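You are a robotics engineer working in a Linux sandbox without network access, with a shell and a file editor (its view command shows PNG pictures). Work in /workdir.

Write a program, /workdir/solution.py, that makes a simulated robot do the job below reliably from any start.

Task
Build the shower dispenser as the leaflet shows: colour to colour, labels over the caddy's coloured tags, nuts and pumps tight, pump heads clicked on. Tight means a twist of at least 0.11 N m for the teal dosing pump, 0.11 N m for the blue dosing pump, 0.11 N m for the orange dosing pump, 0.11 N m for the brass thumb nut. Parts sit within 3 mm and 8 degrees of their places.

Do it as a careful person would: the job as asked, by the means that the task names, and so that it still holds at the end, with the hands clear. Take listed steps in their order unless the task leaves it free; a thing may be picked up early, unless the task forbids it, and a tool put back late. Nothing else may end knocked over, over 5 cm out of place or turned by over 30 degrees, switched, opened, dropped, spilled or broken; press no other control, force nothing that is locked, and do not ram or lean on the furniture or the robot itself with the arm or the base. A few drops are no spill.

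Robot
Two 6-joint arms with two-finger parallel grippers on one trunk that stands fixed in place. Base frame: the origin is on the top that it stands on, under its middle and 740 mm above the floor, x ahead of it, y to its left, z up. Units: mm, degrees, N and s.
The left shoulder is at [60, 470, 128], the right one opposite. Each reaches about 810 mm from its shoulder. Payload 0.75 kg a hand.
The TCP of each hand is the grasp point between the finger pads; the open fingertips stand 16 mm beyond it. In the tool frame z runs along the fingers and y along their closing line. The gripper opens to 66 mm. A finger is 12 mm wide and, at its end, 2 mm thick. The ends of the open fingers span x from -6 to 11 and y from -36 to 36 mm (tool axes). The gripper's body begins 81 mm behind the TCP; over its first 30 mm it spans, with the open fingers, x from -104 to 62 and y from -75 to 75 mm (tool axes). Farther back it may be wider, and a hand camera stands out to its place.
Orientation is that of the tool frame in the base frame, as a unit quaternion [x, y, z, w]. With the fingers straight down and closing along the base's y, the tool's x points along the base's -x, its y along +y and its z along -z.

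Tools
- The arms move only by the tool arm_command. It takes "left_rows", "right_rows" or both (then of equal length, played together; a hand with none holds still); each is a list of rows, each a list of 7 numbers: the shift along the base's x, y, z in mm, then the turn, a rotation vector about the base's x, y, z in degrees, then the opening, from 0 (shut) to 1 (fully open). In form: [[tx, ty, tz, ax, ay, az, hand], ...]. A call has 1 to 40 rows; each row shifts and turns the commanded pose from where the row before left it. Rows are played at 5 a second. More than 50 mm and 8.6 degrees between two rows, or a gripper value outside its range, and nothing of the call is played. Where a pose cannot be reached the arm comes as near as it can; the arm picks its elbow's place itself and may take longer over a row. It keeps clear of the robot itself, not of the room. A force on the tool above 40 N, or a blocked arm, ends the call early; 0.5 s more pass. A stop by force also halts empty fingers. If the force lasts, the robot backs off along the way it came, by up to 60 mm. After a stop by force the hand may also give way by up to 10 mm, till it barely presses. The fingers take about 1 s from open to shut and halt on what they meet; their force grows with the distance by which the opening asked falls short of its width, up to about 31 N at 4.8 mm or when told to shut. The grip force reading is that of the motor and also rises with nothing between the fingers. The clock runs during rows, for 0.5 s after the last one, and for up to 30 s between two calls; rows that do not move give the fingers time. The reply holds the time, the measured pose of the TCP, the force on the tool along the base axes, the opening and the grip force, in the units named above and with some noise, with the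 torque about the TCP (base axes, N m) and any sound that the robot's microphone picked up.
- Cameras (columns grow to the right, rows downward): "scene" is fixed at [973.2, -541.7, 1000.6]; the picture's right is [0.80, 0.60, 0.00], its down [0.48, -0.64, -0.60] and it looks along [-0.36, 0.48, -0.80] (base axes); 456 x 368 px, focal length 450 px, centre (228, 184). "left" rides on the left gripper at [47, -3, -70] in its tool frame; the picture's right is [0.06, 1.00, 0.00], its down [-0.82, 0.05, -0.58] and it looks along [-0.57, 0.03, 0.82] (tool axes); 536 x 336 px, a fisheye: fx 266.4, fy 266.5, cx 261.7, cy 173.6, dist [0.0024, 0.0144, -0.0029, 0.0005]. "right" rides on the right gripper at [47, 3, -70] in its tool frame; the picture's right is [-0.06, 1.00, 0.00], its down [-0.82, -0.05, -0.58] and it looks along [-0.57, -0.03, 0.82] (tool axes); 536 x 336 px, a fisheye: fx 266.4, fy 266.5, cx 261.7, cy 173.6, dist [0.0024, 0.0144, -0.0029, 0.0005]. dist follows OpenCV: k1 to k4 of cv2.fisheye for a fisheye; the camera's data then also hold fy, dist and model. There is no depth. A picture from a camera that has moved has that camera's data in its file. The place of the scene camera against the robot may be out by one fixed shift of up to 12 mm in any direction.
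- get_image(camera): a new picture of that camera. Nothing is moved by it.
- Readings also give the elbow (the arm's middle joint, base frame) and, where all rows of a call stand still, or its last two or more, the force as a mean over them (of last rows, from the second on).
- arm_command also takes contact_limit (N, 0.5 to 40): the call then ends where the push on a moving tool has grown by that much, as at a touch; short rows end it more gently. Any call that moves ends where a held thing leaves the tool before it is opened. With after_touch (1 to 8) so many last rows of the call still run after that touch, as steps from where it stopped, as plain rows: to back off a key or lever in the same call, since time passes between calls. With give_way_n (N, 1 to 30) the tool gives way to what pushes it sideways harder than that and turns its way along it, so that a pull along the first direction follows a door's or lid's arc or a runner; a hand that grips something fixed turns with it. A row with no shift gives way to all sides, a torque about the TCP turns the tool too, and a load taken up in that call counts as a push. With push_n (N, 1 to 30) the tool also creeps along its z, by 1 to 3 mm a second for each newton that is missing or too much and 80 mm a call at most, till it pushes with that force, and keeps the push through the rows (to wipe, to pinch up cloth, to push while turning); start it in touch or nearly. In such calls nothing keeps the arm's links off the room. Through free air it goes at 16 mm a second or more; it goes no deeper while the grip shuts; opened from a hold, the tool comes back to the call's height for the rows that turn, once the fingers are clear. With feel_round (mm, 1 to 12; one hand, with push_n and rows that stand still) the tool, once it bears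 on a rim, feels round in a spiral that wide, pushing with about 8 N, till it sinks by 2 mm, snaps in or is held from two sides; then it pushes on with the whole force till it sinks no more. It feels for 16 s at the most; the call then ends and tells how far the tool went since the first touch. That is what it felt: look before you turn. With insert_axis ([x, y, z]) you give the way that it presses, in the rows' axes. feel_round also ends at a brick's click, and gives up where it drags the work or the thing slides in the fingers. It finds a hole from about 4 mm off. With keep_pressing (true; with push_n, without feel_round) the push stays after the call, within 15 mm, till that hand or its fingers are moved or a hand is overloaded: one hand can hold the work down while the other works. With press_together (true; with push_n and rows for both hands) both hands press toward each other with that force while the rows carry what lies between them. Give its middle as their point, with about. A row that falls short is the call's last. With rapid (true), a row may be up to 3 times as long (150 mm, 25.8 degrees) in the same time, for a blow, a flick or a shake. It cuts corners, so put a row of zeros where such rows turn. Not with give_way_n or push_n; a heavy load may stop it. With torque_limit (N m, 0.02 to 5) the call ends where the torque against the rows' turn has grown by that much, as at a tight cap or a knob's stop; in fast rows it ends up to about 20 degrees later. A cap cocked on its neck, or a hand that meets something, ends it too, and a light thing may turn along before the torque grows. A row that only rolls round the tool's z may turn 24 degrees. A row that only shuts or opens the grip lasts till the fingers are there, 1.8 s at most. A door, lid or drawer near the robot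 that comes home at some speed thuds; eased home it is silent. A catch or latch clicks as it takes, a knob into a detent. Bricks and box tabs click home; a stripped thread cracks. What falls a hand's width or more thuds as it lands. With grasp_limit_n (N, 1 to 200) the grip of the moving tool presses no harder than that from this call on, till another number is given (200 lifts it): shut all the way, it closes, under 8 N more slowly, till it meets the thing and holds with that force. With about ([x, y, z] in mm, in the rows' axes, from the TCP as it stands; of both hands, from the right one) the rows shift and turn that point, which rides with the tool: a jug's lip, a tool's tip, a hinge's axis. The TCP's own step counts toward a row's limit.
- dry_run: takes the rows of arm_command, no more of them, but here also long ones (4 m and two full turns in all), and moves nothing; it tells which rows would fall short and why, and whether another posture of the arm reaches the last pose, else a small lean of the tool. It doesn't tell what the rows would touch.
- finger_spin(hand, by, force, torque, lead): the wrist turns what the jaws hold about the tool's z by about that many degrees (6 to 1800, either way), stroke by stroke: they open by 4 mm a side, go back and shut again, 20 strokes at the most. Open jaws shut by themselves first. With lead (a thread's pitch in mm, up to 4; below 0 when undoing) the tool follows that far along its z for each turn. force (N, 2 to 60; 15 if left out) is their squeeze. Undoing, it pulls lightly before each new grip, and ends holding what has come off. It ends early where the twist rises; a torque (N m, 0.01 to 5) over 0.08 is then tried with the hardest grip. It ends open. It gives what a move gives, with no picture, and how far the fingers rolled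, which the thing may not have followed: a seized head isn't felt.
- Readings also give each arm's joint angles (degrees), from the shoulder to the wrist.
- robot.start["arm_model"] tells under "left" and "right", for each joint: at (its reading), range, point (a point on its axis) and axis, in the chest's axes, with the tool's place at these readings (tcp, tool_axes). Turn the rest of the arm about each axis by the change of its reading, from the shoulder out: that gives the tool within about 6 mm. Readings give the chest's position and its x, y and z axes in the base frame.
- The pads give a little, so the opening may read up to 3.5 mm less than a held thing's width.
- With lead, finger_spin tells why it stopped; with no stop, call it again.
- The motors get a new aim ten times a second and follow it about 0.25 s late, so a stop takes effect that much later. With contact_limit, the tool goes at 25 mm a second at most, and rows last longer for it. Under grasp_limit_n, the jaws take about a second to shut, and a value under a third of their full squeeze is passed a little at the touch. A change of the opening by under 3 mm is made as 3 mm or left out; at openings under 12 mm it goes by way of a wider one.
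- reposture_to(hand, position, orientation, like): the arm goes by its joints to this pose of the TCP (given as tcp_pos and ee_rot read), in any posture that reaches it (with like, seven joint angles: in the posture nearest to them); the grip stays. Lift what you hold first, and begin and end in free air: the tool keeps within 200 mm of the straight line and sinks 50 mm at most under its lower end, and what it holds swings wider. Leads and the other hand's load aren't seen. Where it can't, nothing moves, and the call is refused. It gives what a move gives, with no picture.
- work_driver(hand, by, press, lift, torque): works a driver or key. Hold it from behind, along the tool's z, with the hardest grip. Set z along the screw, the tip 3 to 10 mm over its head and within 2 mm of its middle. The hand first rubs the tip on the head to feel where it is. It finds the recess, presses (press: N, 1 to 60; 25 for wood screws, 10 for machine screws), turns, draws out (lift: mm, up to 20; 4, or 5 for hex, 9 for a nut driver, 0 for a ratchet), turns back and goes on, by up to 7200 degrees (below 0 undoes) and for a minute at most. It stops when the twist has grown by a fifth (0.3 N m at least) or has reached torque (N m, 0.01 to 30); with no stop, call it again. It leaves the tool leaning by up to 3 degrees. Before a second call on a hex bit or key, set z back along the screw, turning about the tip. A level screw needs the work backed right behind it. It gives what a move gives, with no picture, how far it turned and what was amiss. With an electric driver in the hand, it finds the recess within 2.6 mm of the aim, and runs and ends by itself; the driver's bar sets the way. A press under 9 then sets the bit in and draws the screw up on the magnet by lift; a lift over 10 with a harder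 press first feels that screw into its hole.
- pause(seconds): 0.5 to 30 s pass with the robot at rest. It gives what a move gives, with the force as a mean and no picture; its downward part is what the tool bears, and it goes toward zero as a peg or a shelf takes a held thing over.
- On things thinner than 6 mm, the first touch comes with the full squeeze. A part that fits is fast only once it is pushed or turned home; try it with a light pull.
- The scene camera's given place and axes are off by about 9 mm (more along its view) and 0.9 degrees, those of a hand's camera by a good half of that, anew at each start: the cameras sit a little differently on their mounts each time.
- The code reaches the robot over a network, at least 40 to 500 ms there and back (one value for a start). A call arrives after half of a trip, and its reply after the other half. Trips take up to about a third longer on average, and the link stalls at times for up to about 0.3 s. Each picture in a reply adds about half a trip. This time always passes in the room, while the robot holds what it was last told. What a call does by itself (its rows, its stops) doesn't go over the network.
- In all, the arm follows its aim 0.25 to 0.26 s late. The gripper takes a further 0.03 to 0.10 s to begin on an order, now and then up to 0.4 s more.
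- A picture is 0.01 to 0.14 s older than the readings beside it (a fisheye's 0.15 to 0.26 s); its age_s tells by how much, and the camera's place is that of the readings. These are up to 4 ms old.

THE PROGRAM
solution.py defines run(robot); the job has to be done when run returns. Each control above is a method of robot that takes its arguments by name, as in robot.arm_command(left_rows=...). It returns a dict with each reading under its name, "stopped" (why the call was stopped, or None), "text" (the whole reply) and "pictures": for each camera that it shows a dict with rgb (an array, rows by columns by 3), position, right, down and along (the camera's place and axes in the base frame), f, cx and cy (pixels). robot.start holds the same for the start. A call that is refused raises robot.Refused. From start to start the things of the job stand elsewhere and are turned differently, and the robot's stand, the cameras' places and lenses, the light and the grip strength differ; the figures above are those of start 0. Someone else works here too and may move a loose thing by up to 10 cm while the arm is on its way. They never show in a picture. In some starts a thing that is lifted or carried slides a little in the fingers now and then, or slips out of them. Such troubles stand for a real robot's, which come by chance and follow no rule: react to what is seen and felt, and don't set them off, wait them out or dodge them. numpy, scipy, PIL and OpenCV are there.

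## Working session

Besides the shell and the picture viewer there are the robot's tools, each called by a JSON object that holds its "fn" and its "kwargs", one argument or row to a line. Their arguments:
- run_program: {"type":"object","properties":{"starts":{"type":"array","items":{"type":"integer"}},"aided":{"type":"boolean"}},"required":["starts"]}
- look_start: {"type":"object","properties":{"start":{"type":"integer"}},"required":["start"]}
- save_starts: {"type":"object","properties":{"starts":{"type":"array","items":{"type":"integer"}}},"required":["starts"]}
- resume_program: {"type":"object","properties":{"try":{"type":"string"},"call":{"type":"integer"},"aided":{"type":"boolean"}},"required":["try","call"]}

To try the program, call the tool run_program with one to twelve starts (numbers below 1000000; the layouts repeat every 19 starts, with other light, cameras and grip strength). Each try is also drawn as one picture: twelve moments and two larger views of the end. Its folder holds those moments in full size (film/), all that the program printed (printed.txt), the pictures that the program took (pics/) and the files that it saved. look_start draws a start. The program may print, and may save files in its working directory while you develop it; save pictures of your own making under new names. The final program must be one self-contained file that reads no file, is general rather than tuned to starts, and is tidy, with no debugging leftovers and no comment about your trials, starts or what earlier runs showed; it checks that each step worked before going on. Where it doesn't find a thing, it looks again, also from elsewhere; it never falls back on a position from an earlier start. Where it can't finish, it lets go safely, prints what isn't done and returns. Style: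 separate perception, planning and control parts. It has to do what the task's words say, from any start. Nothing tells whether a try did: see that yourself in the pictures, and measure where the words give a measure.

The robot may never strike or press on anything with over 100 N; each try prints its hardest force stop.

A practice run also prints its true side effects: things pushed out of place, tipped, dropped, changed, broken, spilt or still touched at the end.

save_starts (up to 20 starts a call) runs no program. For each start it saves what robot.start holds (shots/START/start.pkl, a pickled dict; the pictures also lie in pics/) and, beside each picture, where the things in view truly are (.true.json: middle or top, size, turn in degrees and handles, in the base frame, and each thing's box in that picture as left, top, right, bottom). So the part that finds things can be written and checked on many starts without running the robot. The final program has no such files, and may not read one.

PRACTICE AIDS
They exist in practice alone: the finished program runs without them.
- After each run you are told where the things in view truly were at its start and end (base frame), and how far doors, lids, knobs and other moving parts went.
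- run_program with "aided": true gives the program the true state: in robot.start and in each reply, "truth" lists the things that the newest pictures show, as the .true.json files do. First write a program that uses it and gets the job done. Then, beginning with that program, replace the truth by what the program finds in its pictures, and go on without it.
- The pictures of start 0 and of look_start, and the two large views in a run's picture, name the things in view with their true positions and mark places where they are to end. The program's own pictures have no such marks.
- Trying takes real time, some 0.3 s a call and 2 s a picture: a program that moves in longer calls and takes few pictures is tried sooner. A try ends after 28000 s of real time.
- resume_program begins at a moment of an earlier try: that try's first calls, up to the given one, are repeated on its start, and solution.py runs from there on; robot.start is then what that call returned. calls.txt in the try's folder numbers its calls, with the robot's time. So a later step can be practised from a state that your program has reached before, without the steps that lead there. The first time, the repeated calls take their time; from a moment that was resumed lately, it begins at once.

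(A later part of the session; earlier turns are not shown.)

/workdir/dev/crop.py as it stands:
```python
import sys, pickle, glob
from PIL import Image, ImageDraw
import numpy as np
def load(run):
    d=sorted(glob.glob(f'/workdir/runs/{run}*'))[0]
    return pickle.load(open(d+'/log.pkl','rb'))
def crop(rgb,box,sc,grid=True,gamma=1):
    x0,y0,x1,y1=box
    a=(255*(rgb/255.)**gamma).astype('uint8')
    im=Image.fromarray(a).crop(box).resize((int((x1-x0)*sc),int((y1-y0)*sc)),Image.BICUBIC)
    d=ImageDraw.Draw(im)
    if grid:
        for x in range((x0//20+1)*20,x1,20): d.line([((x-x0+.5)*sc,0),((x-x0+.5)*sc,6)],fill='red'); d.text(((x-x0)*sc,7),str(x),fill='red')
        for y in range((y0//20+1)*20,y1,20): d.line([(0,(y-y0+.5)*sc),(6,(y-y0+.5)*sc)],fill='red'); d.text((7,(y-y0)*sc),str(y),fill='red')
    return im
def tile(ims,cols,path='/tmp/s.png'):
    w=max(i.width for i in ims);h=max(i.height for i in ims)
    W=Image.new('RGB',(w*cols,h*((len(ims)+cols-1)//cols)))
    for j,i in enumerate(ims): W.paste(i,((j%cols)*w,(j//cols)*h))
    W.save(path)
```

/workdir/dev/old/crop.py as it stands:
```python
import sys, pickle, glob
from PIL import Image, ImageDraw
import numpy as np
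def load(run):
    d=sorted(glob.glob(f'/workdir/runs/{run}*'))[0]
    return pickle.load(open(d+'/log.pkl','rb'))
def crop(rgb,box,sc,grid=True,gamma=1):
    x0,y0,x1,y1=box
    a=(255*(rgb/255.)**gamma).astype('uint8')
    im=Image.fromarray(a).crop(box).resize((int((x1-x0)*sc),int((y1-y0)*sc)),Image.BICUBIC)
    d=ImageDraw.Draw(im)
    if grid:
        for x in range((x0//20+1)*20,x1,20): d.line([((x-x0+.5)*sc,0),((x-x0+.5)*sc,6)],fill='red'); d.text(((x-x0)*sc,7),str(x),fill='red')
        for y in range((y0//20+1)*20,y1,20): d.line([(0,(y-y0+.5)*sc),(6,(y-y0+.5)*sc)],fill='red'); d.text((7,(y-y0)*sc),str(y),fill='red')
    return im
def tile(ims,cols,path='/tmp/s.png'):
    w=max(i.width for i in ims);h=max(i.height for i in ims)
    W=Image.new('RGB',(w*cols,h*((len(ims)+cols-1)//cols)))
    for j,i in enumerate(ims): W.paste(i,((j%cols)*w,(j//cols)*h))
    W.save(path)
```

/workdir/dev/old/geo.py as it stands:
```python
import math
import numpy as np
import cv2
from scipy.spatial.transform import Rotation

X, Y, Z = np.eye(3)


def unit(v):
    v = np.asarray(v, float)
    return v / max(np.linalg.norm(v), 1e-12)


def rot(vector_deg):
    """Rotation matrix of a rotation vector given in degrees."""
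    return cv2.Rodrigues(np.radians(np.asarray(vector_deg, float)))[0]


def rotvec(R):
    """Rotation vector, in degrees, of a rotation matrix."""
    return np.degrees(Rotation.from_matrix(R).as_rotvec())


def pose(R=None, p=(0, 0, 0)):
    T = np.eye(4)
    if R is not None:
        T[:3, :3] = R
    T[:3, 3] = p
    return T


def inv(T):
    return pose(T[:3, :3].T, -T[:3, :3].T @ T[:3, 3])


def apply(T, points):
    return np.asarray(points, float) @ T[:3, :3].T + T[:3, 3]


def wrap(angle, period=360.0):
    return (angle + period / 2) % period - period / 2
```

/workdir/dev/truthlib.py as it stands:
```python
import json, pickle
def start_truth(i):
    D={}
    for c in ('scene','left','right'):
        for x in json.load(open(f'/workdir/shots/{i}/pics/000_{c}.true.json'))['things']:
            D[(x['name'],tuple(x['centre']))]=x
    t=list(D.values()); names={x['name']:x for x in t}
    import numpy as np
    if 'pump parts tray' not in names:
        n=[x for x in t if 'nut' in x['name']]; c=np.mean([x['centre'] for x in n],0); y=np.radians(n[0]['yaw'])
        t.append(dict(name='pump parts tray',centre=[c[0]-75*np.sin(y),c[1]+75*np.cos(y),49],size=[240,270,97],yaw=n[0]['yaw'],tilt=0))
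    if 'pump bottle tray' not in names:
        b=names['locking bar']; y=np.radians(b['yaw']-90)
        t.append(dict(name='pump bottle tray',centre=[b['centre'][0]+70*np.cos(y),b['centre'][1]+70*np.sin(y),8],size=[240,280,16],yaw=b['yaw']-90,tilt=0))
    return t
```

```bash
cd /workdir/dev; cat things.py room.py geo.py
```

```text
from shapes import *
# The caddy's frame has x along its length and the tags towards -y; labels and nozzles also face their part's -y.

COLOURS = ("teal", "blue", "orange")
SOCKETS, STUDS = (-66.7, 0.0, 66.7), (-118.9, 118.9)
SOCKET_WIDTH, SOCKET_FLOOR, SOCKET_TOP = 55.2, 8.0, 27.3
BAR_SEAT, BAR_TOP, STUD_TOP, NECK_TOP = 110.0, 116.0, 128.0, 130.0
TUBE_LENGTH, STEM_TOP, TRAY_FLOOR = 86.2, 38.4, 4.0
TAG, LABEL = np.array([0, -SOCKET_WIDTH / 2, 17.5]), np.array([0, -24, 55.0])


def caddy_shape(_):
    s, wall = Shape(5), 3.0
    s.prism(rectangle(265.8, 78.6), 0, SOCKET_FLOOR, "grey", foot=False)
    for x in SOCKETS:
        for sign in (-1, 1):
            out = sign * (SOCKET_WIDTH - wall) / 2
            s.prism(rectangle(SOCKET_WIDTH, wall, 0, (x, out)), SOCKET_FLOOR, SOCKET_TOP, None)
            s.prism(rectangle(wall, SOCKET_WIDTH, 0, (x + out, 0)), SOCKET_FLOOR, SOCKET_TOP, None)
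        for size, sign in ((SOCKET_WIDTH, 1), (SOCKET_WIDTH - 2 * wall, -1)):
            corners = rectangle(size, size, 0, (x, 0))
            for a, b in zip(corners, np.roll(corners, -1, 0)):
                face = sign * unit(np.cross(np.r_[b - a, 0], Z))
                s.edge(np.r_[a, SOCKET_TOP], np.r_[b, SOCKET_TOP], Z, face, "dark")
                s.edge(np.r_[a, SOCKET_FLOOR], np.r_[b, SOCKET_FLOOR], face, -Z, "dark")
    for x in STUDS:
        s.lathe([(5.55, SOCKET_FLOOR), (5.55, BAR_SEAT)], "metal", (x, 0), foot=False)
        s.lathe([(2.3, BAR_SEAT), (2.3, STUD_TOP)], "metal", (x, 0), foot=False)
    return s.done()


def bottle_shape(paint):
    s = Shape(4)
    s.loft([(rectangle(44.2, 44.2, 6.7), 0), (rectangle(48, 48, 8.6), 1.9), (rectangle(48, 48, 8.6), 96),
            (rectangle(42.4, 42.4, 8.6), 100)], paint, corner=8.6)
    s.lathe([(12, 100), (12, 122)], paint, foot=False)
    s.ring(at_height(circle(8.5), 122), Z, "dark")
    return s.done()


def bar_shape(paint):
    s = Shape(5)
    s.prism(rectangle(263.5, 44), 0, 6, None)
    s.ring(at_height(rectangle(263.5, 44), 6), Z, paint)
    for x in SOCKETS:
        s.ring(at_height(circle(13.8, (x, 0), 24), 6), Z, paint, hole=True)
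    for x in STUDS:
        s.ring(at_height(circle(4, (x, 0), 12), 6), Z, paint, hole=True)
    return s.done()


def nut_shape(paint):
    s = Shape(2.5)
    s.lathe([(11.4, 0), (12.8, 1.4), (12.8, 14.5), (11.3, 16)], paint)
    return s.done()


def pump_shape(paint):
    s = Shape(3)
    s.lathe([(16.2, 0), (16.2, 17.2), (14.8, 18.6)], paint)
    s.lathe([(5.9, 18.6), (5.9, 29.7)], "white", foot=False)
    s.lathe([(3.4, 29.7), (3.4, STEM_TOP)], "white", foot=False)
    s.lathe([(2.15, -20.9), (6.4, -16.6), (6.4, 0)], "white", foot=False, top=False)
    s.lathe([(2.15, -TUBE_LENGTH), (2.15, -20.9)], "white", top=False)
    return s.done()


def head_shape(paint):
    s = Shape(2.5)
    s.lathe([(11.5, 0), (11.5, 16.3), (9.8, 18)], paint)
    s.prism(rectangle(7.3, 22.7, 0, (0, -20.35)), 11.2, 15.7, paint)
    return s.done()


def tray_shape(depth, rack):
    s, width, rim = Shape(10), 237.0, 4.0
    s.prism(rectangle(width, depth, 10), 0, 12.7, "grey", solid=False)
    s.prism(rectangle(width, depth), 0, TRAY_FLOOR, None)
    for sign in (-1, 1):
        s.prism(rectangle(width, rim, 0, (0, sign * (depth - rim) / 2)), 0, 13, None)
        s.prism(rectangle(rim, depth, 0, (sign * (width - rim) / 2, 0)), 0, 13, None)
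        if rack:
            s.prism(rectangle(rim, 40, 0, (sign * 98, 95)), 0, 93, None)
    if rack:
        s.prism(rectangle(200, 40, 0, (0, 95)), 93, 97, "grey")
    return s.done()


def leaflet_shape(_):
    s, width, foot, top = Shape(12), 427.0, np.array([-93.0, 0.0]), np.array([57.0, 266.0])
    board = np.array([(-width / 2, *foot), (width / 2, *foot), (width / 2, *top), (-width / 2, *top)])
    face = unit(np.cross(board[1] - board[0], board[2] - board[1]))
    for a, b, paint in zip(board, np.roll(board, -1, 0), ("grey", "grey", "white", "grey")):
        s.edge(a, b, face, unit(np.cross(b - a, face)), paint, drawn=True)
    for k in range(14):
        (y, z), back = foot + (top - foot) * k / 14, 100.0
        s.prism(rectangle(width, back - y, 0, (0, (back + y) / 2)), z, z + top[1] / 14, None)
    s.solids = s.solids[::3]
    return s.done()


PAD_MIDDLE, FINGERTIP = 2.0, np.array([3.5, 0, 16])
FINGER = np.array([
    # z, then from and to along x, then from and to along y, counted from the pad's face
    (15.4, -1.5, 8.6, 0, 1.6), (-25.6, -15.5, 16.7, 3, 20), (-45, -24, 29, 4, 33), (-81, -36, 29, 8, 50)])


@functools.lru_cache(None)
def finger_shape(opening):
    """The fingers in the tool's frame, with the edges that the hand's own camera sees against the room."""
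    s = Shape(3)
    for sign in (-1, 1):
        sections = [(rectangle(x1 - x0, y1 - y0, 0, ((x0 + x1) / 2, sign * (opening + y0 + y1) / 2)), z)
                    for z, x0, x1, y0, y1 in FINGER[::-1]]
        for pair in zip(sections, sections[1:]):
            s.loft(pair, None)
        for a, b, out in (((9, 2.3, 13.8), (16.3, 19.3, -24), 1), ((7.1, 0, 15.4), (0, 0, 15.4), -1),
                          ((-2.1, 0.15, 13.4), (-17.3, 3.74, -35.6), -1)):
            a, b = ((np.array(p) + Y * opening / 2) * (1, sign, 1) for p in (a, b))
            s.edge(a, b, -Z, out * sign * Y, "dark", drawn=True)
    return s.done()


# ======================================================================================
# The things of the job
# ======================================================================================


# A way to lie: the turn from upright, the height of the heart, the period of the outline's heading, and how likely it is.
Rest = collections.namedtuple("Rest", "turn height period odds")
# A way to take a thing: the tool's pose in its frame, its width there, the lowest place for the fingertips, and a cost.
Grip = collections.namedtuple("Grip", "G width lowest cost")
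UPRIGHT, LYING, ALL_ROUND = np.eye(3), ry(-90), range(0, 360, 15)


def across(height, width, headings, lowest, cost=0, aside=0.0):
    """Grips that close across a thing's axis, with these headings of the tool and at any lean."""
    return [Grip(pose(rz(heading) @ ry(180 + lean), (0, aside, height)) @ pose(p=-PAD_MIDDLE * X), width,
                 lowest if abs(lean) <= 90 else -NEVER, cost + min(abs(lean) / 25, 3) ** 2)
            for heading in headings for lean in range(-150, 151, 10)]


def by_the_rim(height, width, radius, cost):
    """Grips that close along a thing's axis, with the fingertips that far from it."""
    return [Grip(pose(rz(heading) @ rx(side), height * Z) @ pose(p=-FINGERTIP - radius * Z), width, -NEVER, cost)
            for heading in range(0, 360, 4) for side in (90, -90)]


class Kind:
    """What the things of one sort share. The heart is the middle of the main body and bulk its radius; period is the
    turn about z after which a part serves equally well, 0 for a round one."""

    def __init__(self, build, heart, bulk, period, rests, grips=()):
        self.build, self.heart, self.bulk, self.period = build, heart * Z, bulk, period
        self.rests, self.grips = [Rest(*rest) for rest in rests], grips


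CADDY = Kind(caddy_shape, 20, 40, 180, [(UPRIGHT, 20, 180, 1)], across(22, SOCKET_WIDTH, (0, 180), 11))
LEAFLET = Kind(leaflet_shape, 130, 90, 360, [(UPRIGHT, 130, 360, 1)])
PARTS_TRAY = Kind(lambda _: tray_shape(266, True), 12, 90, 360, [(UPRIGHT, 12, 360, 1)])
BOTTLE_TRAY = Kind(lambda _: tray_shape(278, False), 12, 90, 180, [(UPRIGHT, 12, 180, 1)])
BOTTLE = Kind(bottle_shape, 55, 26, 360, [(UPRIGHT, 55, 90, 1), (LYING, 24, 360, 0.9)],
              across(115, 24, ALL_ROUND, 102.5) + across(84, 48, range(0, 360, 90), 60, 8))
BAR = Kind(bar_shape, 3, 22, 180, [(UPRIGHT, 15, 180, 1), (UPRIGHT, 3, 180, 0.9)],
           across(3, 44, (0, 180), -5) + across(5, 44, (0, 180), 1.2, 25))
NUT = Kind(nut_shape, 8, 12, 0, [(UPRIGHT, 8, 0, 1), (LYING, 12.8, 180, 0.8)], across(10, 25.6, ALL_ROUND, 2.5))
PUMP = Kind(pump_shape, 9, 15, 0,
            [(ry(-88), 16.5, 360, 1)] + [(ry(tilt - 90), z, 360, 0.9) for tilt, z in ((14, 26), (20, 18), (-10, 17))],
            across(9.5, 32.4, ALL_ROUND, -3) + by_the_rim(9.3, 18.6, 8.5, 20) + across(-11.5, 12.8, ALL_ROUND, -NEVER, 16)
            + across(32, 9, ALL_ROUND, -NEVER, 35) + across(-40, 4.3, ALL_ROUND, -NEVER, 30)
            + across(-72, 4.3, ALL_ROUND, -NEVER, 40))
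HEAD = Kind(head_shape, 9, 11, 360,
            [(UPRIGHT, 9, 360, 1), (rx(180), 9, 360, 0.8)] + [(LYING @ rz(roll), 11.5, 360, 0.8) for roll in (-14, 194)],
            across(11.5, 23, [side + off for side in (90, 270) for off in range(-30, 31, 15)], 3)
            + across(13.5, 43.2, (0, 180), 3, 22, -10.1))
PART_KINDS = (BOTTLE, BAR, NUT, PUMP, HEAD)


class Thing:
    """A thing, where it was last seen (T) and, once it is fitted, where it sits in the caddy's frame (seat)."""

    def __init__(self, name, kind, paint=None):
        self.name, self.kind, self.paint, self.shape = name, kind, paint, kind.build(paint)
        self.T = self.seat = None
        self.proof, self.seen = 0.0, []
        self.label_read = self.clicked = self.done = self.needs_regrasp = False
        self.turned, self.setbacks = 0.0, 0

    def heart(self):
        return apply(self.T, self.kind.heart)


class World:
    def __init__(self):
        self.caddy, self.leaflet = Thing("caddy", CADDY), Thing("leaflet", LEAFLET)
        self.trays = [Thing("parts tray", PARTS_TRAY), Thing("bottle tray", BOTTLE_TRAY)]
        self.bottles = [Thing(f"{c} bottle", BOTTLE, c) for c in COLOURS]
        self.bar = Thing("locking bar", BAR, "metal")
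        self.nuts = [Thing(f"{which} nut", NUT, "brass") for which in ("first", "second")]
        self.pumps = [Thing(f"{c} pump", PUMP, c) for c in COLOURS]
        self.heads = [Thing(f"{c} pump head", HEAD, c) for c in COLOURS]
        self.parts = self.bottles + [self.bar] + self.pumps + self.heads + self.nuts
        self.socket = {}

    def things(self, *without):
        every = [self.caddy, self.leaflet] + self.trays + self.parts
        return [t for t in every if t.T is not None and t not in without]

    def placed(self, *without):
        return [(t.shape, t.T) for t in self.things(*without)]

    def fitted(self):
        return [t for t in self.parts if t.seat is not None]

    def assembly(self):
        """The shape of the caddy with all that is fitted to it."""
        whole = Shape(5)
        whole.add(self.caddy.shape, np.zeros(3))
        for part in self.fitted():
            whole.add(part.shape, part.seat)
        return whole.done()

    def built_at(self, T):
        """The placed shapes of a caddy that stands at T with the bottles and the bar on it."""
        return [(self.caddy.shape, T), (self.bar.shape, T @ pose(p=BAR_SEAT * Z))] + [
            (bottle.shape, T @ pose(p=(x, 0, SOCKET_FLOOR))) for bottle, x in zip(self.bottles, SOCKETS)]

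    def put_caddy(self, T):
        self.caddy.T = T
        for part in self.fitted():
            part.T = T @ pose(p=part.seat)

    def floor(self, point):
        """The height of what lies under a point: the table, a tray, the caddy's base or the fitted bar."""
        surfaces = [(tray, TRAY_FLOOR) for tray in self.trays] + [(self.caddy, SOCKET_FLOOR)]
        surfaces += [(self.bar, BAR_TOP)] * bool(self.bar.seat is not None and point[2] > BAR_TOP)
        return max([0.0] + [height for t, height in surfaces if t.T is not None
                            and np.all(np.abs(apply(inv(t.T), point)[:2]) < t.shape.boxes[0, 3:5])])

    def resting(self, kind, rest, point, heading):
        """The pose of a thing that lies in this way with its heart over the point."""
        floor = self.floor(np.r_[point, 0][:3]) if kind in PART_KINDS else 0.0
        return pose(rz(heading) @ rest.turn, (point[0], point[1], floor + rest.height)) @ pose(p=-kind.heart)

    def taken(self, point, margin):
        """Whether a point lies in the main body of a part that has been found."""
        return any(np.all(np.abs(apply(inv(t.T), point) - t.shape.boxes[0, :3]) < t.shape.boxes[0, 3:6] + margin)
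                   for t in self.parts if t.T is not None)
from things import *
# ======================================================================================
# Clearance
# ======================================================================================

BODY = np.array(
    [(x, y, -103, 22) for x in (-23, 23) for y in (-53, -27, 0, 27, 53)]
    + [(x, y, -84, 3) for x in (-42, 0, 42) for y in (-72, -36, 36, 72)]
    + [(47, 0, -76, 18), (42, 0, -105, 22), (0, 0, -145, 45), (0, 0, -200, 48), (-55, 0, -103, 22)]
    + [(-82, y, z, 22) for y in (-6, 6) for z in (-103, -120)] + [(-100, y, -85, 4) for y in (-21, 21)], float)


@functools.lru_cache(None)
def finger_spheres(opening):
    """Small spheres (centre and radius, tool frame) over the surface of the fingers."""
    spheres = []
    for z in (15.5, 10, 4, -4, -14, -26, -40, -55, -70):
        x0, x1, y0, y1 = (np.interp(-z, -FINGER[:, 0], FINGER[:, k]) for k in (1, 2, 3, 4))
        radius = np.interp(z, (-70, 0, 16), (4, 1, 0.5))
        spheres += [(x, sign * (opening / 2 + y), z, radius) for sign in (-1, 1) for x in np.linspace(x0 - 1, x1 + 1, 3)
                    for y in (y0 + radius, y1)]
    return np.array(spheres)


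@functools.lru_cache(None)
def shape_spheres(shape):
    _, first = np.unique(np.round(shape.points / 9), axis=0, return_index=True)
    return np.c_[shape.points[first], np.ones(len(first))]


def moved(T, spheres):
    return np.c_[apply(T, spheres[:, :3]), spheres[:, 3]]


class Room:
    """The table and some placed shapes, to keep clear of."""

    FAR = 25.0

    def __init__(self, placed, table=0.0):
        boxes = np.array([box for shape, _ in placed for box in shape.boxes]).reshape(-1, 7)
        frames = np.array([T for shape, T in placed for _ in shape.boxes]).reshape(-1, 4, 4)
        self.axes = frames[:, :3, :3]
        self.centres = (self.axes @ boxes[:, :3, None])[..., 0] + frames[:, :3, 3]
        self.half, self.corner, self.table = boxes[:, 3:6], boxes[:, 6:], table

    def distances(self, points, near=slice(None)):
        """Distance of each point (columns) from each box (rows)."""
        out = np.abs((points - self.centres[near, None]) @ self.axes[near]) - self.half[near, None]
        corner = self.corner[near]
        a, b = out[..., 0] + corner, out[..., 1] + corner
        flat = np.hypot(np.maximum(a, 0), np.maximum(b, 0)) + np.minimum(np.maximum(a, b), 0) - corner
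        return np.hypot(np.maximum(flat, 0), np.maximum(out[..., 2], 0)) + np.minimum(np.maximum(flat, out[..., 2]), 0)

    def gap(self, spheres):
        points, radii = spheres[:, :3], spheres[:, 3]
        middle = points.mean(0)
        near = self.distances(middle[None])[:, 0] < (np.linalg.norm(points - middle, axis=1) + radii).max() + self.FAR
        least = min(self.FAR, (points[:, 2] - radii).min() - self.table)
        return min(least, (self.distances(points, near) - radii).min()) if near.any() else least

    def hand_gap(self, T, opening):
        return min(self.gap(moved(T, finger_spheres(round(opening)))), self.gap(moved(T, BODY)) - 3)

    def arm_gap(self, side, q, T, opening):
        """Clearance of the hand and the forearm, from the room and from each other."""
        elbow, wrist = chain(side, q)[2][2:4]
        forearm = np.c_[np.linspace(wrist, elbow, 7), np.full(7, 42.0)]
        block = np.linalg.norm(forearm[1:, :3] - apply(T, (-82, 0, -120)), axis=1).min() - 60
        return min(self.hand_gap(T, opening), self.gap(forearm), block)
import collections
import copy
import functools
import itertools
import math
import time

import cv2
import numpy as np
from scipy.spatial.transform import Rotation


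class Setback(Exception):
    """A step did not go as planned."""


class Lost(Setback):
    """The thing that a step works on has to be looked for anew."""


# ======================================================================================
# Geometry (mm, degrees; a pose is a 4 x 4 matrix)
# ======================================================================================

X, Y, Z = np.eye(3)
NEVER = math.inf


def length(v):
    return float(np.linalg.norm(v))


def unit(v):
    return np.asarray(v, float) / max(length(v), 1e-12)


def wrap(angle, period=360.0):
    return (angle + period / 2) % period - period / 2


def azimuth(v):
    return math.degrees(math.atan2(v[1], v[0]))


def angle_between(a, b):
    return math.degrees(math.atan2(length(np.cross(a, b)), float(np.dot(a, b))))


def rot(vector):
    return cv2.Rodrigues(np.radians(np.asarray(vector, float)))[0]


def rotvec(R):
    return np.degrees(Rotation.from_matrix(R).as_rotvec())


def rx(a):
    c, s = math.cos(math.radians(a)), math.sin(math.radians(a))
    return np.array([[1, 0, 0], [0, c, -s], [0, s, c]])


def ry(a):
    c, s = math.cos(math.radians(a)), math.sin(math.radians(a))
    return np.array([[c, 0, s], [0, 1, 0], [-s, 0, c]])


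def rz(a):
    c, s = math.cos(math.radians(a)), math.sin(math.radians(a))
    return np.array([[c, -s, 0], [s, c, 0], [0, 0, 1]])


def pose(R=None, p=(0, 0, 0)):
    T = np.eye(4)
    if R is not None:
        T[:3, :3] = R
    T[:3, 3] = p
    return T


def inv(T):
    return pose(T[:3, :3].T, -T[:3, :3].T @ T[:3, 3])


def apply(T, points):
    return np.asarray(points, float) @ T[:3, :3].T + T[:3, 3]


def shifted(T, step):
    return pose(T[:3, :3], T[:3, 3] + step)


def levelled(T):
    """The upright pose on the table that is nearest to T."""
    return pose(rz(azimuth(T[:, 0])), (T[0, 3], T[1, 3], 0))


def upright(T):
    return abs(T[2, 2]) > 0.99


def twist(x):
    """The pose that shifts by x[:3] and turns by x[3:]."""
    return pose(rot(x[3:]), x[:3])


def untwist(T):
    return np.r_[T[:3, 3], rotvec(T[:3, :3])]


def step_between(A, B):
    """Shift and turn, along the base axes, that lead from pose A to pose B."""
    return np.r_[B[:3, 3] - A[:3, 3], rotvec(B[:3, :3] @ A[:3, :3].T)]


def stepped(T, step):
    return pose(rot(step[3:]) @ T[:3, :3], T[:3, 3] + step[:3])


def grid(reach, step):
    """Symmetric values from -reach to reach, no more than step apart."""
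    n = int(math.ceil(reach / step))
    return np.linspace(-reach, reach, 2 * n + 1)


def spread_about(frame, sigma):
    """Covariance of a twist, where the twists along and about the axes of a frame have these spreads."""
    R, p = frame[:3, :3], frame[:3, 3]
    root = np.block([[R, np.radians(np.cross(p, R.T)).T], [np.zeros((3, 3)), R]]) * sigma
    return root @ root.T


def precision(sigma):
    """Inverse covariance, from a covariance or from six spreads."""
    return np.linalg.inv(sigma) if np.ndim(sigma) == 2 else np.diag(1 / np.square(sigma))
```

```bash
cd /workdir/dev; sed -n 296,372p job.py
```

```text
            return [(0, Hold(arm, Grasp(inv(arm.grip), arm.width + 1.5), 0, []))]
        return holds(self.arms, self.world, part, self.lift_needed(part))

    def set_aside(self, part, hold, place):
        arm = hold.arm
        if arm.load is None:
            self.pick(part, hold)
        self.travel(arm, arm.model.joints_for(shifted(place, SET_DOWN_RISE * Z) @ inv(arm.grip)))
        self.watch_load(arm)
        arm.line(shifted(place, -Z) @ inv(arm.grip), touch=15)
        note("set down", step_between(place, arm.tool() @ arm.grip))  #D
        self.release(arm)
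        part.T = place
        if not self.eyes.check(part, [self.eyes.take(arm)]):
            raise Lost(f"the {part.name} did not stay where it was put")
        note("lies", step_between(place, part.T), self.eyes.proof)  #D

    def bring(self, part, seat, rise):
        """Takes a part to that height over its seat, by way of the table if it needs another grasp. Returns the
        arm, and the part's place in the caddy's frame."""
        world = self.world
        for _ in range(5):
            choices, targets = self.choices(part), alike(world.caddy.T @ pose(p=seat), part.kind.period)
            cost, plan = plan_transfer(world, part, choices, targets, rise)
            dear = cost > (70 if self.holder(part) else 35)
            staged, staging = plan_staging(self.arms, world, part, choices, targets, rise, []) if dear else (NEVER, None)
            note("plan", part.name, len(choices), cost, staged, plan and (plan[0].grasp.width, plan[0].grasp.G[:3, 2]), staging and staging[1][:2, 3])  #D
            if staged + 12 < cost:
                self.set_aside(part, *staging)
            elif plan is None:
                break
            elif self.holder(part):
                arm, target = plan[0].arm, plan[1]
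                self.travel(arm, arm.model.joints_for(shifted(target, rise * Z) @ inv(arm.grip)))
                return arm, inv(world.caddy.T) @ target
            else:
                self.pick(part, plan[0])
        raise Setback(f"there is no way to take the {part.name} to its place")

    def sight_caddy(self, arm, local, gate):
        """Goes to where the hand's camera sees the gate past the load, and finds the caddy from there."""
        world, view = self.world, self.watch_load(arm)
        over = shifted(world.caddy.T @ local, (gate.mouth + 12) * Z) @ inv(arm.grip)
        for stand in lookouts(arm, world, view, over, apply(local, gate.tips) + gate.mouth * Z):
            arm.line(stand)
            before = world.caddy.T  #D
            seen = self.eyes.check_caddy([self.watch_load(arm)])
            note("lookout", stand[:3, 3] - over[:3, 3], seen, step_between(before, world.caddy.T), self.eyes.proof)  #D
            if seen:
                arm.line(shifted(world.caddy.T @ local, (gate.mouth + 12) * Z) @ inv(arm.grip))
                return
        raise Setback("the caddy does not show past the hand")

    def lower(self, arm, target, height):
        """Takes the load straight down, or up, to that height over its place."""
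        arm.shift((target[2, 3] + height - (arm.tool() @ arm.grip)[2, 3]) * Z, pace=6)

    def is_below(self, arm, target, tips, height):
        """Whether these points of the load have come down to that height over their places."""
        self.watch_load(arm)
        off = apply(arm.load.T, tips) - apply(target, tips)
        note("below?", off[:, 2].max(), height, off[:, :2], arm.force[2])  #D
        return off[:, 2].max() < height and np.abs(off[:, :2]).max() < 9

    def enter(self, arm, local, gate, sighted):
        """Takes the load down through a gate. Where it catches, it is stirred wider, and then lifted and aimed anew."""
        tip, span = np.mean(gate.tips, 0), max(50, np.abs(gate.tips)[:, 0].max())
        for _ in range(4):
            if not sighted:
                self.sight_caddy(arm, local, gate)
            target = self.world.caddy.T @ local
            hover, point = shifted(target, (gate.mouth + 5.5) * Z) @ inv(arm.grip), apply(arm.grip, tip)
            arm.line(hover, pace=8)
            arm.settle(hover, point, span=span)
            note("settled", arm.tries, step_between(hover @ arm.grip, arm.tool() @ arm.grip), tru(self, arm.load))  #D
            over = (arm.tool() @ arm.grip)[2, 3] - target[2, 3] - gate.mouth
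            for free, depth, radius in ((over - 2.5, gate.depth + 2.5, gate.stir), (0, 2, 1.5 * gate.stir))[:1 + bool(gate.stir)]:
```

```bash
cd /workdir/dev; cat devlib.py tg4.py tc.py; ls ../runs | tail -20; grep -c . ../runs/025_start2/log.txt; sed -n 1,200p ../runs/025_start2/log.txt | cut -c1-210 | grep -v stroke | head -150
```

```text
from job import *
from crop import load, crop, tile
from PIL import Image, ImageDraw
import pickle, time, glob
np.set_printoptions(precision=2,suppress=True,linewidth=200)
def overlay(view,items,box=None,sc=3,gamma=.8):
    """items: (shape, world pose)"""
    box=box or (0,0,view.width,view.height); items=[(s,inv(view.camera)@T) for s,T in items]
    im=crop(view.rgb*(0.6+0.4*view.usable[...,None]),box,sc,False,gamma); d=ImageDraw.Draw(im)
    for k,(sh,T) in enumerate(items):
        idx,pix,nor=visible_edges(view,sh,T,[o for j,o in enumerate(items) if j!=k])
        if not len(idx): continue
        off,bel=edge_offsets(view,pix,nor,sh.paints[idx],.8)
        for p,o in zip((pix-box[:2]+.5)*sc,bel): d.rectangle([p[0]-.5,p[1]-.5,p[0]+.5,p[1]+.5],fill='magenta' if o>.4 else 'red')
    return im
def around(view,sh,T,m=10):
    p=view.pixels_of(apply(T,sh.points)); lo=np.clip(p.min(0)-m,0,[view.width-20,view.height-20]); hi=np.maximum(np.minimum(p.max(0)+m,[view.width,view.height]),lo+20)
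    return (int(lo[0]),int(lo[1]),int(hi[0]),int(hi[1]))
def zoom(v,sh,T,w=330,h=260,extra=(),m=10):
    b=around(v,sh,T,m); return overlay(v,[(sh,T),*extra],b,min(w/(b[2]-b[0]),h/(b[3]-b[1]),6))
from truthlib import start_truth
class Stub: pass
def rundir(tag): return sorted(glob.glob(f'/workdir/runs/{tag}'))[0]
def load_views(d,upto=None):
    C=pickle.load(open(d+'/calls.pkl','rb')); r=Stub(); r.start=C[0][2]; j=Job(r); V=[]
    for name,kw,rep in C[1:upto]:
        if name=='get_image':
            V.append(j.eyes.view(rep['pictures'][kw['camera']],dict(zip(SIDES,j.arms)).get(kw['camera']))); V[-1].truth=rep.get('truth')
        elif 'left_tcp_pos' in rep:
            for a in j.arms: a.read(rep)
    return j,V
NAMES={'caddy':'dispenser caddy','leaflet':'dispenser leaflet','parts tray':'pump parts tray','bottle tray':'pump bottle tray','locking bar':'locking bar','first nut':'brass thumb nut','second nut':'brass thumb nut'}
for c in COLOURS: NAMES.update({c+' bottle':c+' pump bottle',c+' pump':c+' dosing pump',c+' pump head':c+' pump head'})
def centre(th):
    k=th.kind; return apply(th.T,{PUMP:(0,0,-23.8),HEAD:(0,-10.3,9),BOTTLE:(0,0,61),BAR:(0,0,3),NUT:(0,0,8),CADDY:(0,0,64),LEAFLET:(0,0,133),PARTS_TRAY:(0,0,49),BOTTLE_TRAY:(0,0,8)}[k])
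def error(th,truth):
    c=[t for t in truth if t['name']==NAMES[th.name]]
    if th.T is None or not c: return None
    t=min(c,key=lambda t:length(centre(th)-t['centre'])); per={PUMP:0,NUT:0,BOTTLE:90,BAR:180,BOTTLE_TRAY:180,CADDY:180}.get(th.kind,360)
    return np.r_[centre(th)-t['centre'],wrap(azimuth(th.T[:,0])-t['yaw'],per) if per else 0]
import spy
def replay(d,ck):
    """job restored at checkpoint ck=(run,n); returns j, {call number: view} for the run d that was resumed there"""
    C=pickle.load(open(f'/workdir/runs/{d}/calls.pkl','rb')); r=Stub(); r.start=C[0][2]
    j=spy.restore(r,pickle.load(open(f'/workdir/runs/{ck[0]}/ck_{ck[1]}.pkl','rb'))); V={}
    base=int(open(f'/workdir/runs/{d}/calls.txt').read().split('\n')[-2].split()[0])-len(C)+1
    for n,(name,kw,rep) in enumerate(C):
        if n and name=='get_image':
            arm=dict(zip(SIDES,j.arms)).get(kw['camera']); v=V[n+base]=j.eyes.view(rep['pictures'][kw['camera']],arm); v.truth=rep.get('truth'); v.arm=arm; v.q=arm and arm.q.copy()
        elif 'left_tcp_pos' in rep:
            for a in j.arms: a.read(rep)
    return j,V
def raw(v,sc=1,box=None): return crop(v.rgb,box or (0,0,v.width,v.height),sc,False,.8)

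def session(d):
    """calls of a whole run, and a function at(n) giving (job restored at the last checkpoint before n, view of picture n)"""
    C=pickle.load(open(f'/workdir/runs/{d}/calls.pkl','rb')); cks=sorted(int(f.split('_')[-1][:-4]) for f in glob.glob(f'/workdir/runs/{d}/ck_*'))
    S=pickle.load(open(f'/workdir/runs/{d}/snaps.pkl','rb')) if glob.glob(f'/workdir/runs/{d}/snaps.pkl') else {}
    def at(n,j=None):
        r=Stub(); r.start=C[0][2]
        j=j or spy.restore(r,pickle.loads(S[n]) if n in S else pickle.load(open(f'/workdir/runs/{d}/ck_{max(k for k in cks if k<=n)}.pkl','rb')))
        rep=[c[2] for c in C[:n] if 'left_tcp_pos' in c[2]][-1]
        for a in j.arms: a.read(rep)
        name,kw,rep=C[n]; assert name=='get_image',(n,name)
        arm=dict(zip(SIDES,j.arms)).get(kw['camera']); v=j.eyes.view(rep['pictures'][kw['camera']],arm); v.truth=rep.get('truth'); v.arm=arm; v.n=n
        return j,v
    return C,at
def pics(C,a,b): return [(n,C[n][1]['camera']) for n in range(a,min(b+1,len(C))) if C[n][0]=='get_image']
from devlib import *
import sys
# per carried part: tilt that the pick-time grip predicts at the hover, fitted grip's tilt, and the truth
for d in sys.argv[1:]:
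    C,at=session(d); S=pickle.load(open(f'/workdir/runs/{d}/snaps.pkl','rb')); first=None; last=None
    L={int(l.split()[0][1:]):l for l in open(f'/workdir/runs/{d}/log.txt') if ' settled ' in l}
    for n in sorted(list(S)+list(L)):
        if n in S:
            st=pickle.loads(S[n]); A=[(a,s) for a,s in zip(st['arms'],SIDES) if a['load']]
            if not A: first=None; continue
            if first is None: first=A[0][0]['grip']; shown=0
        elif first is not None and not shown:
            m=min(k for k in S if k>n); st=pickle.loads(S[m]); A=[(a,s) for a,s in zip(st['arms'],SIDES) if a['load']]
            p=max(k for k in S if k<n); a,s=[(a,s) for a,s in zip(pickle.loads(S[p])['arms'],SIDES) if a['load']][0]
            r=Stub(); r.start=C[0][2]; arm=Arm(r,s); arm.model.errors=a['errors']; arm.read([c[2] for c in C[:n] if 'left_tcp_pos' in c[2]][-1])
            T=arm.tool()@first; j,v=at(p); j.eyes.check_load(v.arm,v); g=v.arm.grip
            print(d[-7:],n,a['load'].ljust(17),'pick-grip tilt %.1f'%angle_between(T[:3,2],Z),'shift',(apply(g,v.arm.load.kind.heart)-apply(first,v.arm.load.kind.heart)).round(1),'turn',rotvec(g[:3,:3]@first[:3,:3].T).round(1),L[n].split('||')[1].split('caddy')[0]); shown=1
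import pickle,sys
C=pickle.load(open(f'/workdir/runs/{sys.argv[1]}/calls.pkl','rb'))
a,b=int(sys.argv[2]),int(sys.argv[3]); word=sys.argv[4] if len(sys.argv)>4 else None
for n,(name,kw,r) in list(enumerate(C))[a:b+1]:
    s='left' if 'left_rows' in kw else 'right'
    t=[(t['centre'],t['yaw'],t['tilt']) for t in r.get('truth') or [] if word and word in t['name']]
    if name=='get_image': print(n,'pic',kw['camera'],t)
    else: print(n,s[0],len(kw.get(s+'_rows',[])),r.get(s+'_tcp_pos'),r.get(s+'_force'),r.get(s+'_gripper_width'),(r['stopped'] or '')[:90],[l for l in r['text'].splitlines() if l.startswith('heard')] or '',t)
016_start15
017_start15
018_start15
019_start15
020_start15
021_start15
022_start15
023_start1
023_start15
023_start2
023_start3
024_start1
024_start15
024_start2
024_start3
025_start1
025_start2
025_start3
025_start6
026_start3
273
#45 surveyed [('parts tray', np.float64(0.38))]
#45 CHECKPOINT None t 113.10 cpu 40
#45 CHECKPOINT teal bottle t 113.10 cpu 40
#47 CHECKPOINT blue bottle t 148.60 cpu 40
#49 CHECKPOINT orange bottle t 157.50 cpu 41
#49 caddy to [370.0 -32.0] 98.00 [] 10.39
#51 seen caddy right True [-0.4 0.6 -0.2 -0.3 0.5 0.1] 0.51
#53 arrived [0.8 -0.4 0.2 -0.3 0.0 -0.4]
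#54 gripped [0.4 1.1 0.4 -0.0 0.1 -0.4] 54.90 55.20
#54 drag [-113.7 0.6 -0.0 0.0 -0.0 14.3]
#55 drag [-15.2 11.5 0.0 0.0 -0.0 2.1]
#56 drag [-6.1 6.0 0.0 0.0 -0.0 0.8]
#57 drag [3.8 1.1 0.0 0.0 -0.0 0.0]
#61 caddy at [-5.0 -1.8 1.2 -0.0 0.3 0.1] 0.53
#61 CHECKPOINT caddy t 183.00 cpu 45
#64 tags {'teal': -66.7, 'blue': 0.0, 'orange': 66.7} 1
#64 CHECKPOINT caddy t 194.10 cpu 45
#64 plan teal bottle 148 0.74 inf (24 [-0.1 -0.2 -1.0]) None
#67 seen teal bottle right True [-0.6 0.2 0.1 -0.4 0.3 -0.8] 0.55
#69 arrived [-0.4 -0.7 -1.8 -0.0 -0.0 0.1]
#70 gripped [-0.8 -0.7 -2.1 0.1 0.3 -0.0] 22.80 24
#72 plan teal bottle 1 0.00 inf (24.30 [-0.1 -0.2 -1.0]) None
#76 lookout [-17.3 10.0 0.0] True [1.0 -1.3 -0.2 0.1 -0.1 -0.4] 0.42
#79 settled 0 [-0.1 0.2 0.4 0.1 -0.1 0.1] || true [-66.7  -0.7  33. ] yaw 0 tilt 1 caddy [372.0, -31.0] 98.0
#81 below? 9.14 15.30 [0.3 0.1] 2.30
#83 below? 1.47 4 [0.3 0.7] 12.30
#88 inspect teal bottle 1 True [-66.9 0.6 9.0] 0.23 0.51 || true [-65.6   0.1   9. ] yaw 0 tilt 0 caddy [372.0, -31.0] 98.0
#90 label 2.00
#90 CHECKPOINT teal bottle t 245.20 cpu 47
#90 plan blue bottle 232 0.72 inf (24 [0.2 0.1 -1.0]) None
#92 seen blue bottle right True [-0.4 0.1 -0.2 0.1 0.2 -0.1] 0.51
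#94 arrived [0.3 -0.1 1.8 -0.1 -0.2 -0.1]
#95 gripped [0.1 -0.2 0.6 -0.1 -0.1 -0.1] 22.40 24
#97 plan blue bottle 1 0.00 inf (23.90 [0.1 0.1 -1.0]) None
#101 lookout [20.0 0.0 0.0] True [-0.3 -0.1 -0.1 0.4 -0.1 -0.4] 0.41
#106 settled 2 [-0.7 -0.0 -0.2 0.1 0.0 0.2] || true [-0.9  1.1 32. ] yaw 0 tilt 0 caddy [372.0, -31.0] 98.0
#108 below? 11.67 15.30 [-0.5 0.4] -0.40
#110 below? 1.17 4 [-0.0 0.7] 5.30
#115 inspect blue bottle 1 True [1.1 -0.1 9.6] -0.47 0.53 || true [0. 0. 9.] yaw -1 tilt 0 caddy [372.0, -31.0] 98.0
#118 label 2.00
#118 CHECKPOINT blue bottle t 300.10 cpu 50
#118 plan orange bottle 288 2.05 inf (24 [0.3 -0.0 -0.9]) None
#121 seen orange bottle right True [0.0 -0.3 0.6 -0.0 -0.2 0.6] 0.42
#123 arrived [0.5 0.9 -1.1 -0.0 -0.3 -0.1]
#128 gripped [1.3 -0.0 -2.6 -0.2 -0.2 -0.3] 21.80 24
#130 plan orange bottle 1 0.00 inf (23.30 [0.3 -0.0 -0.9]) None
#134 lookout [-17.3 -10.0 0.0] True [0.7 -1.8 -1.3 0.3 0.4 0.3] 0.41
#137 settled 0 [-0.4 0.1 -0.0 -0.2 0.2 0.2] || true [65.6 -0.1 32. ] yaw 0 tilt 1 caddy [372.0, -31.0] 98.0
#139 below? 20.20 15.30 [0.9 5.9] 7.80
#141 below? 19.42 15.30 [0.1 7.5] 7.90
#146 lookout [-17.3 -10.0 0.0] True [0.1 0.1 0.4 -0.1 -0.1 -0.0] 0.40
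#157 settled 8 [-0.3 -0.5 1.5 0.2 0.2 -0.3] || true [64.6  0.  35. ] yaw 0 tilt 0 caddy [372.0, -31.0] 98.0
#159 below? 9.43 15.30 [-0.2 0.3] 0.20
#161 below? 0.28 4 [-0.3 0.3] 4.00
#166 inspect orange bottle 1 True [66.7 -0.1 8.9] -0.03 0.49 || true [65.6 -0.1  9. ] yaw 0 tilt 0 caddy [372.0, -31.0] 98.0
#169 label 2.00
#169 CHECKPOINT orange bottle t 397.80 cpu 53
#169 plan locking bar 12 9.44 inf (44 [-0.0 0.0 -1.0]) None
#172 seen locking bar right True [-0.5 0.7 0.4 0.0 0.3 0.1] 0.48
#174 arrived [0.2 0.4 0.3 -0.2 0.0 0.0]
#175 gripped [-0.7 0.8 -0.9 -0.1 0.3 0.0] 43.00 44
#177 plan locking bar 1 8.67 inf (44.50 [0.0 0.0 -1.0]) None
#181 lookout [-34.6 20.0 0.0] True [1.6 -0.6 -0.5 0.0 0.3 -0.0] 0.31
#187 settled 3 [-0.4 0.7 -1.6 0.4 0.3 0.1] || true [  0.9  -1.1 135. ] yaw -1 tilt 1 caddy [372.0, -31.0] 98.0
#189 below? 22.29 14.50 [4.4 0.2 5.0 0.3] 3.30
#191 below? 21.14 14.50 [3.5 -2.1 4.3 -2.0] 3.20
#196 lookout [-34.6 20.0 0.0] True [-0.4 -0.5 -0.1 -0.0 0.0 0.0] 0.34
#199 settled 0 [0.7 0.1 -1.9 -0.1 0.1 0.2] || true [ -0.1  -1.  134. ] yaw 0 tilt 1 caddy [372.0, -31.0] 98.0
#201 below? 16.82 14.50 [3.6 -1.2 2.1 -1.4] 6.90
#203 below? 13.95 14.50 [0.2 -0.7 -1.9 -1.0] 0.40
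#205 load True [-5.0 0.0 -0.5 -0.0 -0.6 -0.0] (4.50 0.55 0.68) 43.00
#205 below? 4.62 4 [1.7 -5.3 -0.4 -5.6] 11.50
#211 inspect locking bar 1 True [0.1 -0.9 109.1] -0.17 0.43 || true [ -1.1  -0.9 110. ] yaw 0 tilt 0 caddy [372.0, -31.0] 98.0
#211 CHECKPOINT locking bar t 491.40 cpu 54
#211 plan first nut 99 inf 26.99 None [500.0 0.0]
#214 seen first nut left True [-0.7 0.6 -0.2 -0.1 0.1 -0.0] 0.72
#216 arrived [-0.8 1.3 0.9 -0.1 -0.1 -0.0]
#219 gripped [0.5 -1.0 0.8 -0.3 -0.8 -0.3] 25.10 25.60
#224 set down [-1.4 -2.0 0.3 -0.2 0.1 -0.0]
#227 lies [-1.3 -2.2 -0.1 -0.2 0.1 -0.0] 0.70
#227 plan first nut 20 7.94 inf (25.60 [0.3 0.0 -0.9]) None
#230 seen first nut right True [-0.6 -0.3 -0.3 0.0 -0.0 0.0] 0.69
#232 arrived [-1.6 -0.0 -1.4 -0.1 0.1 0.2]
#234 gripped [2.8 0.8 -0.2 0.4 -0.7 -0.1] 0.00 25.60
#235 SETBACK the fingers missed the first nut
#246 relocate first nut False 0.74 [474.2 -75.6 7.9] [-0.0 -0.0 1.0] || true [481.0, -75.0, 8.0] yaw 105.0 tilt 0
#246 plan second nut 103 2.95 inf (25.60 [-0.0 0.0 -1.0]) None
#249 seen second nut left True [-0.2 0.8 -0.1 0.1 0.1 0.0] 0.70
#251 arrived [0.7 0.0 0.3 0.4 0.0 -0.1]
#252 gripped [-0.4 0.4 -1.7 0.5 0.1 -0.1] 25.00 25.60
#254 plan second nut 1 0.00 inf (26.50 [-0.0 0.0 -1.0]) None
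#258 lookout [-20.0 0.0 0.0] True [0.6 -0.8 -0.3 0.1 0.3 -0.1] 0.44
#261 settled 0 [0.4 0.0 0.8 0.1 0.0 -0.2] || true [117.   -1.3 135. ] yaw 85 tilt 2 caddy [372.0, -31.0] 98.0
#263 below? 0.25 3.20 [0.2 1.1] 7.70
#268 inspect second nut 1 True [119.7 1.6 122.3] -0.00 0.69 || true [117.1  -0.3 122. ] yaw 86 tilt 0 caddy [372.0, -31.0] 98.0
#335 last 2173.52 0.36
#340 inspect second nut 1 True [118.8 0.8 115.8] 0.00 0.71 || true [117.5   0.6 116. ] yaw 77 tilt 0 caddy [369.0, -25.0] 99.0
#340 CHECKPOINT second nut t 760.50 cpu 59
#340 plan first nut 13 4.95 inf (25.60 [0.0 -0.0 -1.0]) None
#343 seen first nut right True [0.5 0.3 0.1 0.1 0.0 -0.0] 0.66
#345 arrived [0.2 -0.2 1.2 -0.0 -0.2 -0.0]
#346 gripped [0.1 -0.8 -0.1 -0.1 -0.2 -0.0] 24.80 25.60
#348 plan first nut 1 0.00 inf (26.30 [-0.0 0.0 -1.0]) None
#352 lookout [-17.3 10.0 0.0] True [0.0 -0.9 0.1 -0.2 -0.1 -0.0] 0.38
#357 settled 2 [-0.1 0.2 -1.8 0.0 0.4 0.1] || true [-117.4    0.4  131. ] yaw 105 tilt 2 caddy [369.0, -25.0] 99.0
#359 below? 0.46 3.20 [-1.4 -0.9] 10.80
#363 inspect first nut 1 True [-119.0 0.9 122.0] 0.00 0.71 || true [-117.2   -0.7  122. ] yaw 110 tilt 0 caddy [368.0, -26.0] 98.0
#423 last 2233.26 0.36
#428 inspect first nut 1 True [-119.3 20.4 114.8] -0.00 0.66 || true [-118.2    0.2  116. ] yaw 99 tilt 0 caddy [357.0, -29.0] 93.0
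#432 inspect first nut 2 True [-119.2 1.3 115.8] -0.00 0.62 || true [-118.2    0.2  116. ] yaw 99 tilt 0 caddy [357.0, -29.0] 93.0
#432 CHECKPOINT first nut t 948.30 cpu 62
#432 plan teal pump 10 inf 33.31 None [600.0 504.0]
#434 seen teal pump left True [-0.3 -0.1 -0.2 -0.2 -0.1 -0.1] 0.49
#436 arrived [-0.5 -1.3 -1.1 -0.4 0.3 -0.4]
#438 gripped [-0.1 -0.8 -1.6 0.3 0.2 0.1] 30.30 32.40
#443 set down [-1.5 0.0 -1.6 0.1 -0.0 0.1]
#446 lies [3.5 -1.0 -2.0 1.4 0.2 -0.1] 0.53
#446 plan teal pump 161 19.32 inf (32.40 [-0.9 0.0 -0.5]) None
#448 seen teal pump left True [0.0 1.2 -0.0 0.9 0.2 0.4] 0.54
#450 arrived [0.1 1.0 -0.3 0.2 -0.1 0.1]
#455 gripped [0.9 0.4 -0.2 -0.2 -0.5 -0.1] 30.20 32.40
#457 plan teal pump 1 10.21 inf (31.70 [-0.9 0.0 -0.5]) None
#461 lookout [-20.0 0.0 0.0] True [-0.6 0.0 1.2 0.2 -0.0 0.4] 0.40
#467 settled 3 [0.4 0.1 1.8 -0.2 0.1 -0.1] || true [-65.2  -1.6 225.8] yaw -65 tilt 0 caddy [357.0, -29.0] 93.0
#469 below? 56.11 78.20 [-0.5 -0.2] 0.50
#476 settled 5 [-0.5 0.1 -2.3 0.4 -0.2 -0.1] || true [-65.2  -1.6 134.8] yaw -65 tilt 1 caddy [357.0, -29.0] 93.0
#478 below? -2.24 3.80 [-1.2 -0.4] 3.50
#482 inspect teal pump 1 True [-67.2 0.5 122.9] 0.00 0.48 || true [-66.1   0.5 122.8] yaw -64 tilt 0 caddy [357.0, -29.0] 93.0
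#513 last 742.85 0.25
#518 inspect teal pump 1 True [-67.0 -0.2 117.4] 0.00 0.62 || true [-66.1  -0.7 116.8] yaw -79 tilt 0 caddy [356.0, -30.0] 92.0
#518 CHECKPOINT teal pump t 1106.10 cpu 68
#518 plan blue pump 77 inf 27.82 None [495.5 127.2]
#521 seen blue pump left True [-0.6 -0.0 0.3 -0.2 0.2 0.1] 0.68
#523 arrived [-0.8 -1.7 2.8 -0.1 0.1 0.3]
#525 gripped [-1.0 0.3 1.3 0.3 0.1 0.1] 30.60 32.40
#530 set down [0.3 -0.3 2.7 -0.2 -0.3 -0.2]
#534 lies [-0.6 0.6 -0.7 -0.2 0.3 -0.1] 0.67
#534 plan blue pump 85 17.81 inf (32.40 [-0.8 0.0 -0.6]) None
#536 seen blue pump left True [-0.0 0.5 -1.0 -0.2 -0.0 -0.2] 0.56
#538 arrived [-1.6 -1.1 -0.3 -0.4 0.1 -0.2]
#542 gripped [2.0 0.3 0.6 1.1 -0.3 -0.3] 29.90 32.40
#544 plan blue pump 1 8.20 inf (31.40 [-0.8 0.0 -0.6]) None
#548 lookout [-10.0 -17.3 0.0] True [-0.3 0.8 -1.2 0.0 0.3 -0.3] 0.48
#552 settled 1 [0.1 0.5 1.5 0.1 0.1 0.1] || true [  1.   -0.  223.8] yaw -179 tilt 0 caddy [356.0, -30.0] 92.0
#554 below? 58.10 78.20 [-1.9 -0.1] 1.60
#556 settled 0 [0.4 -0.0 -0.1 -0.1 0.1 -0.1] || true [  0.9  -2.  136.8] yaw -180 tilt 1 caddy [356.0, -30.0] 92.0
#558 load True [1.2 -0.2 -3.0 -0.0 0.5 -0.9] (4.50 0.41 0.56) 29.90
#558 below? 0.96 3.80 [-0.8 -1.3] 3.20
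#563 inspect blue pump 1 True [0.2 1.2 123.0] 0.00 0.48 || true [  0.    0.  122.8] yaw -180 tilt 0 caddy [356.0, -30.0] 92.0
#598 last 721.34 0.44
```

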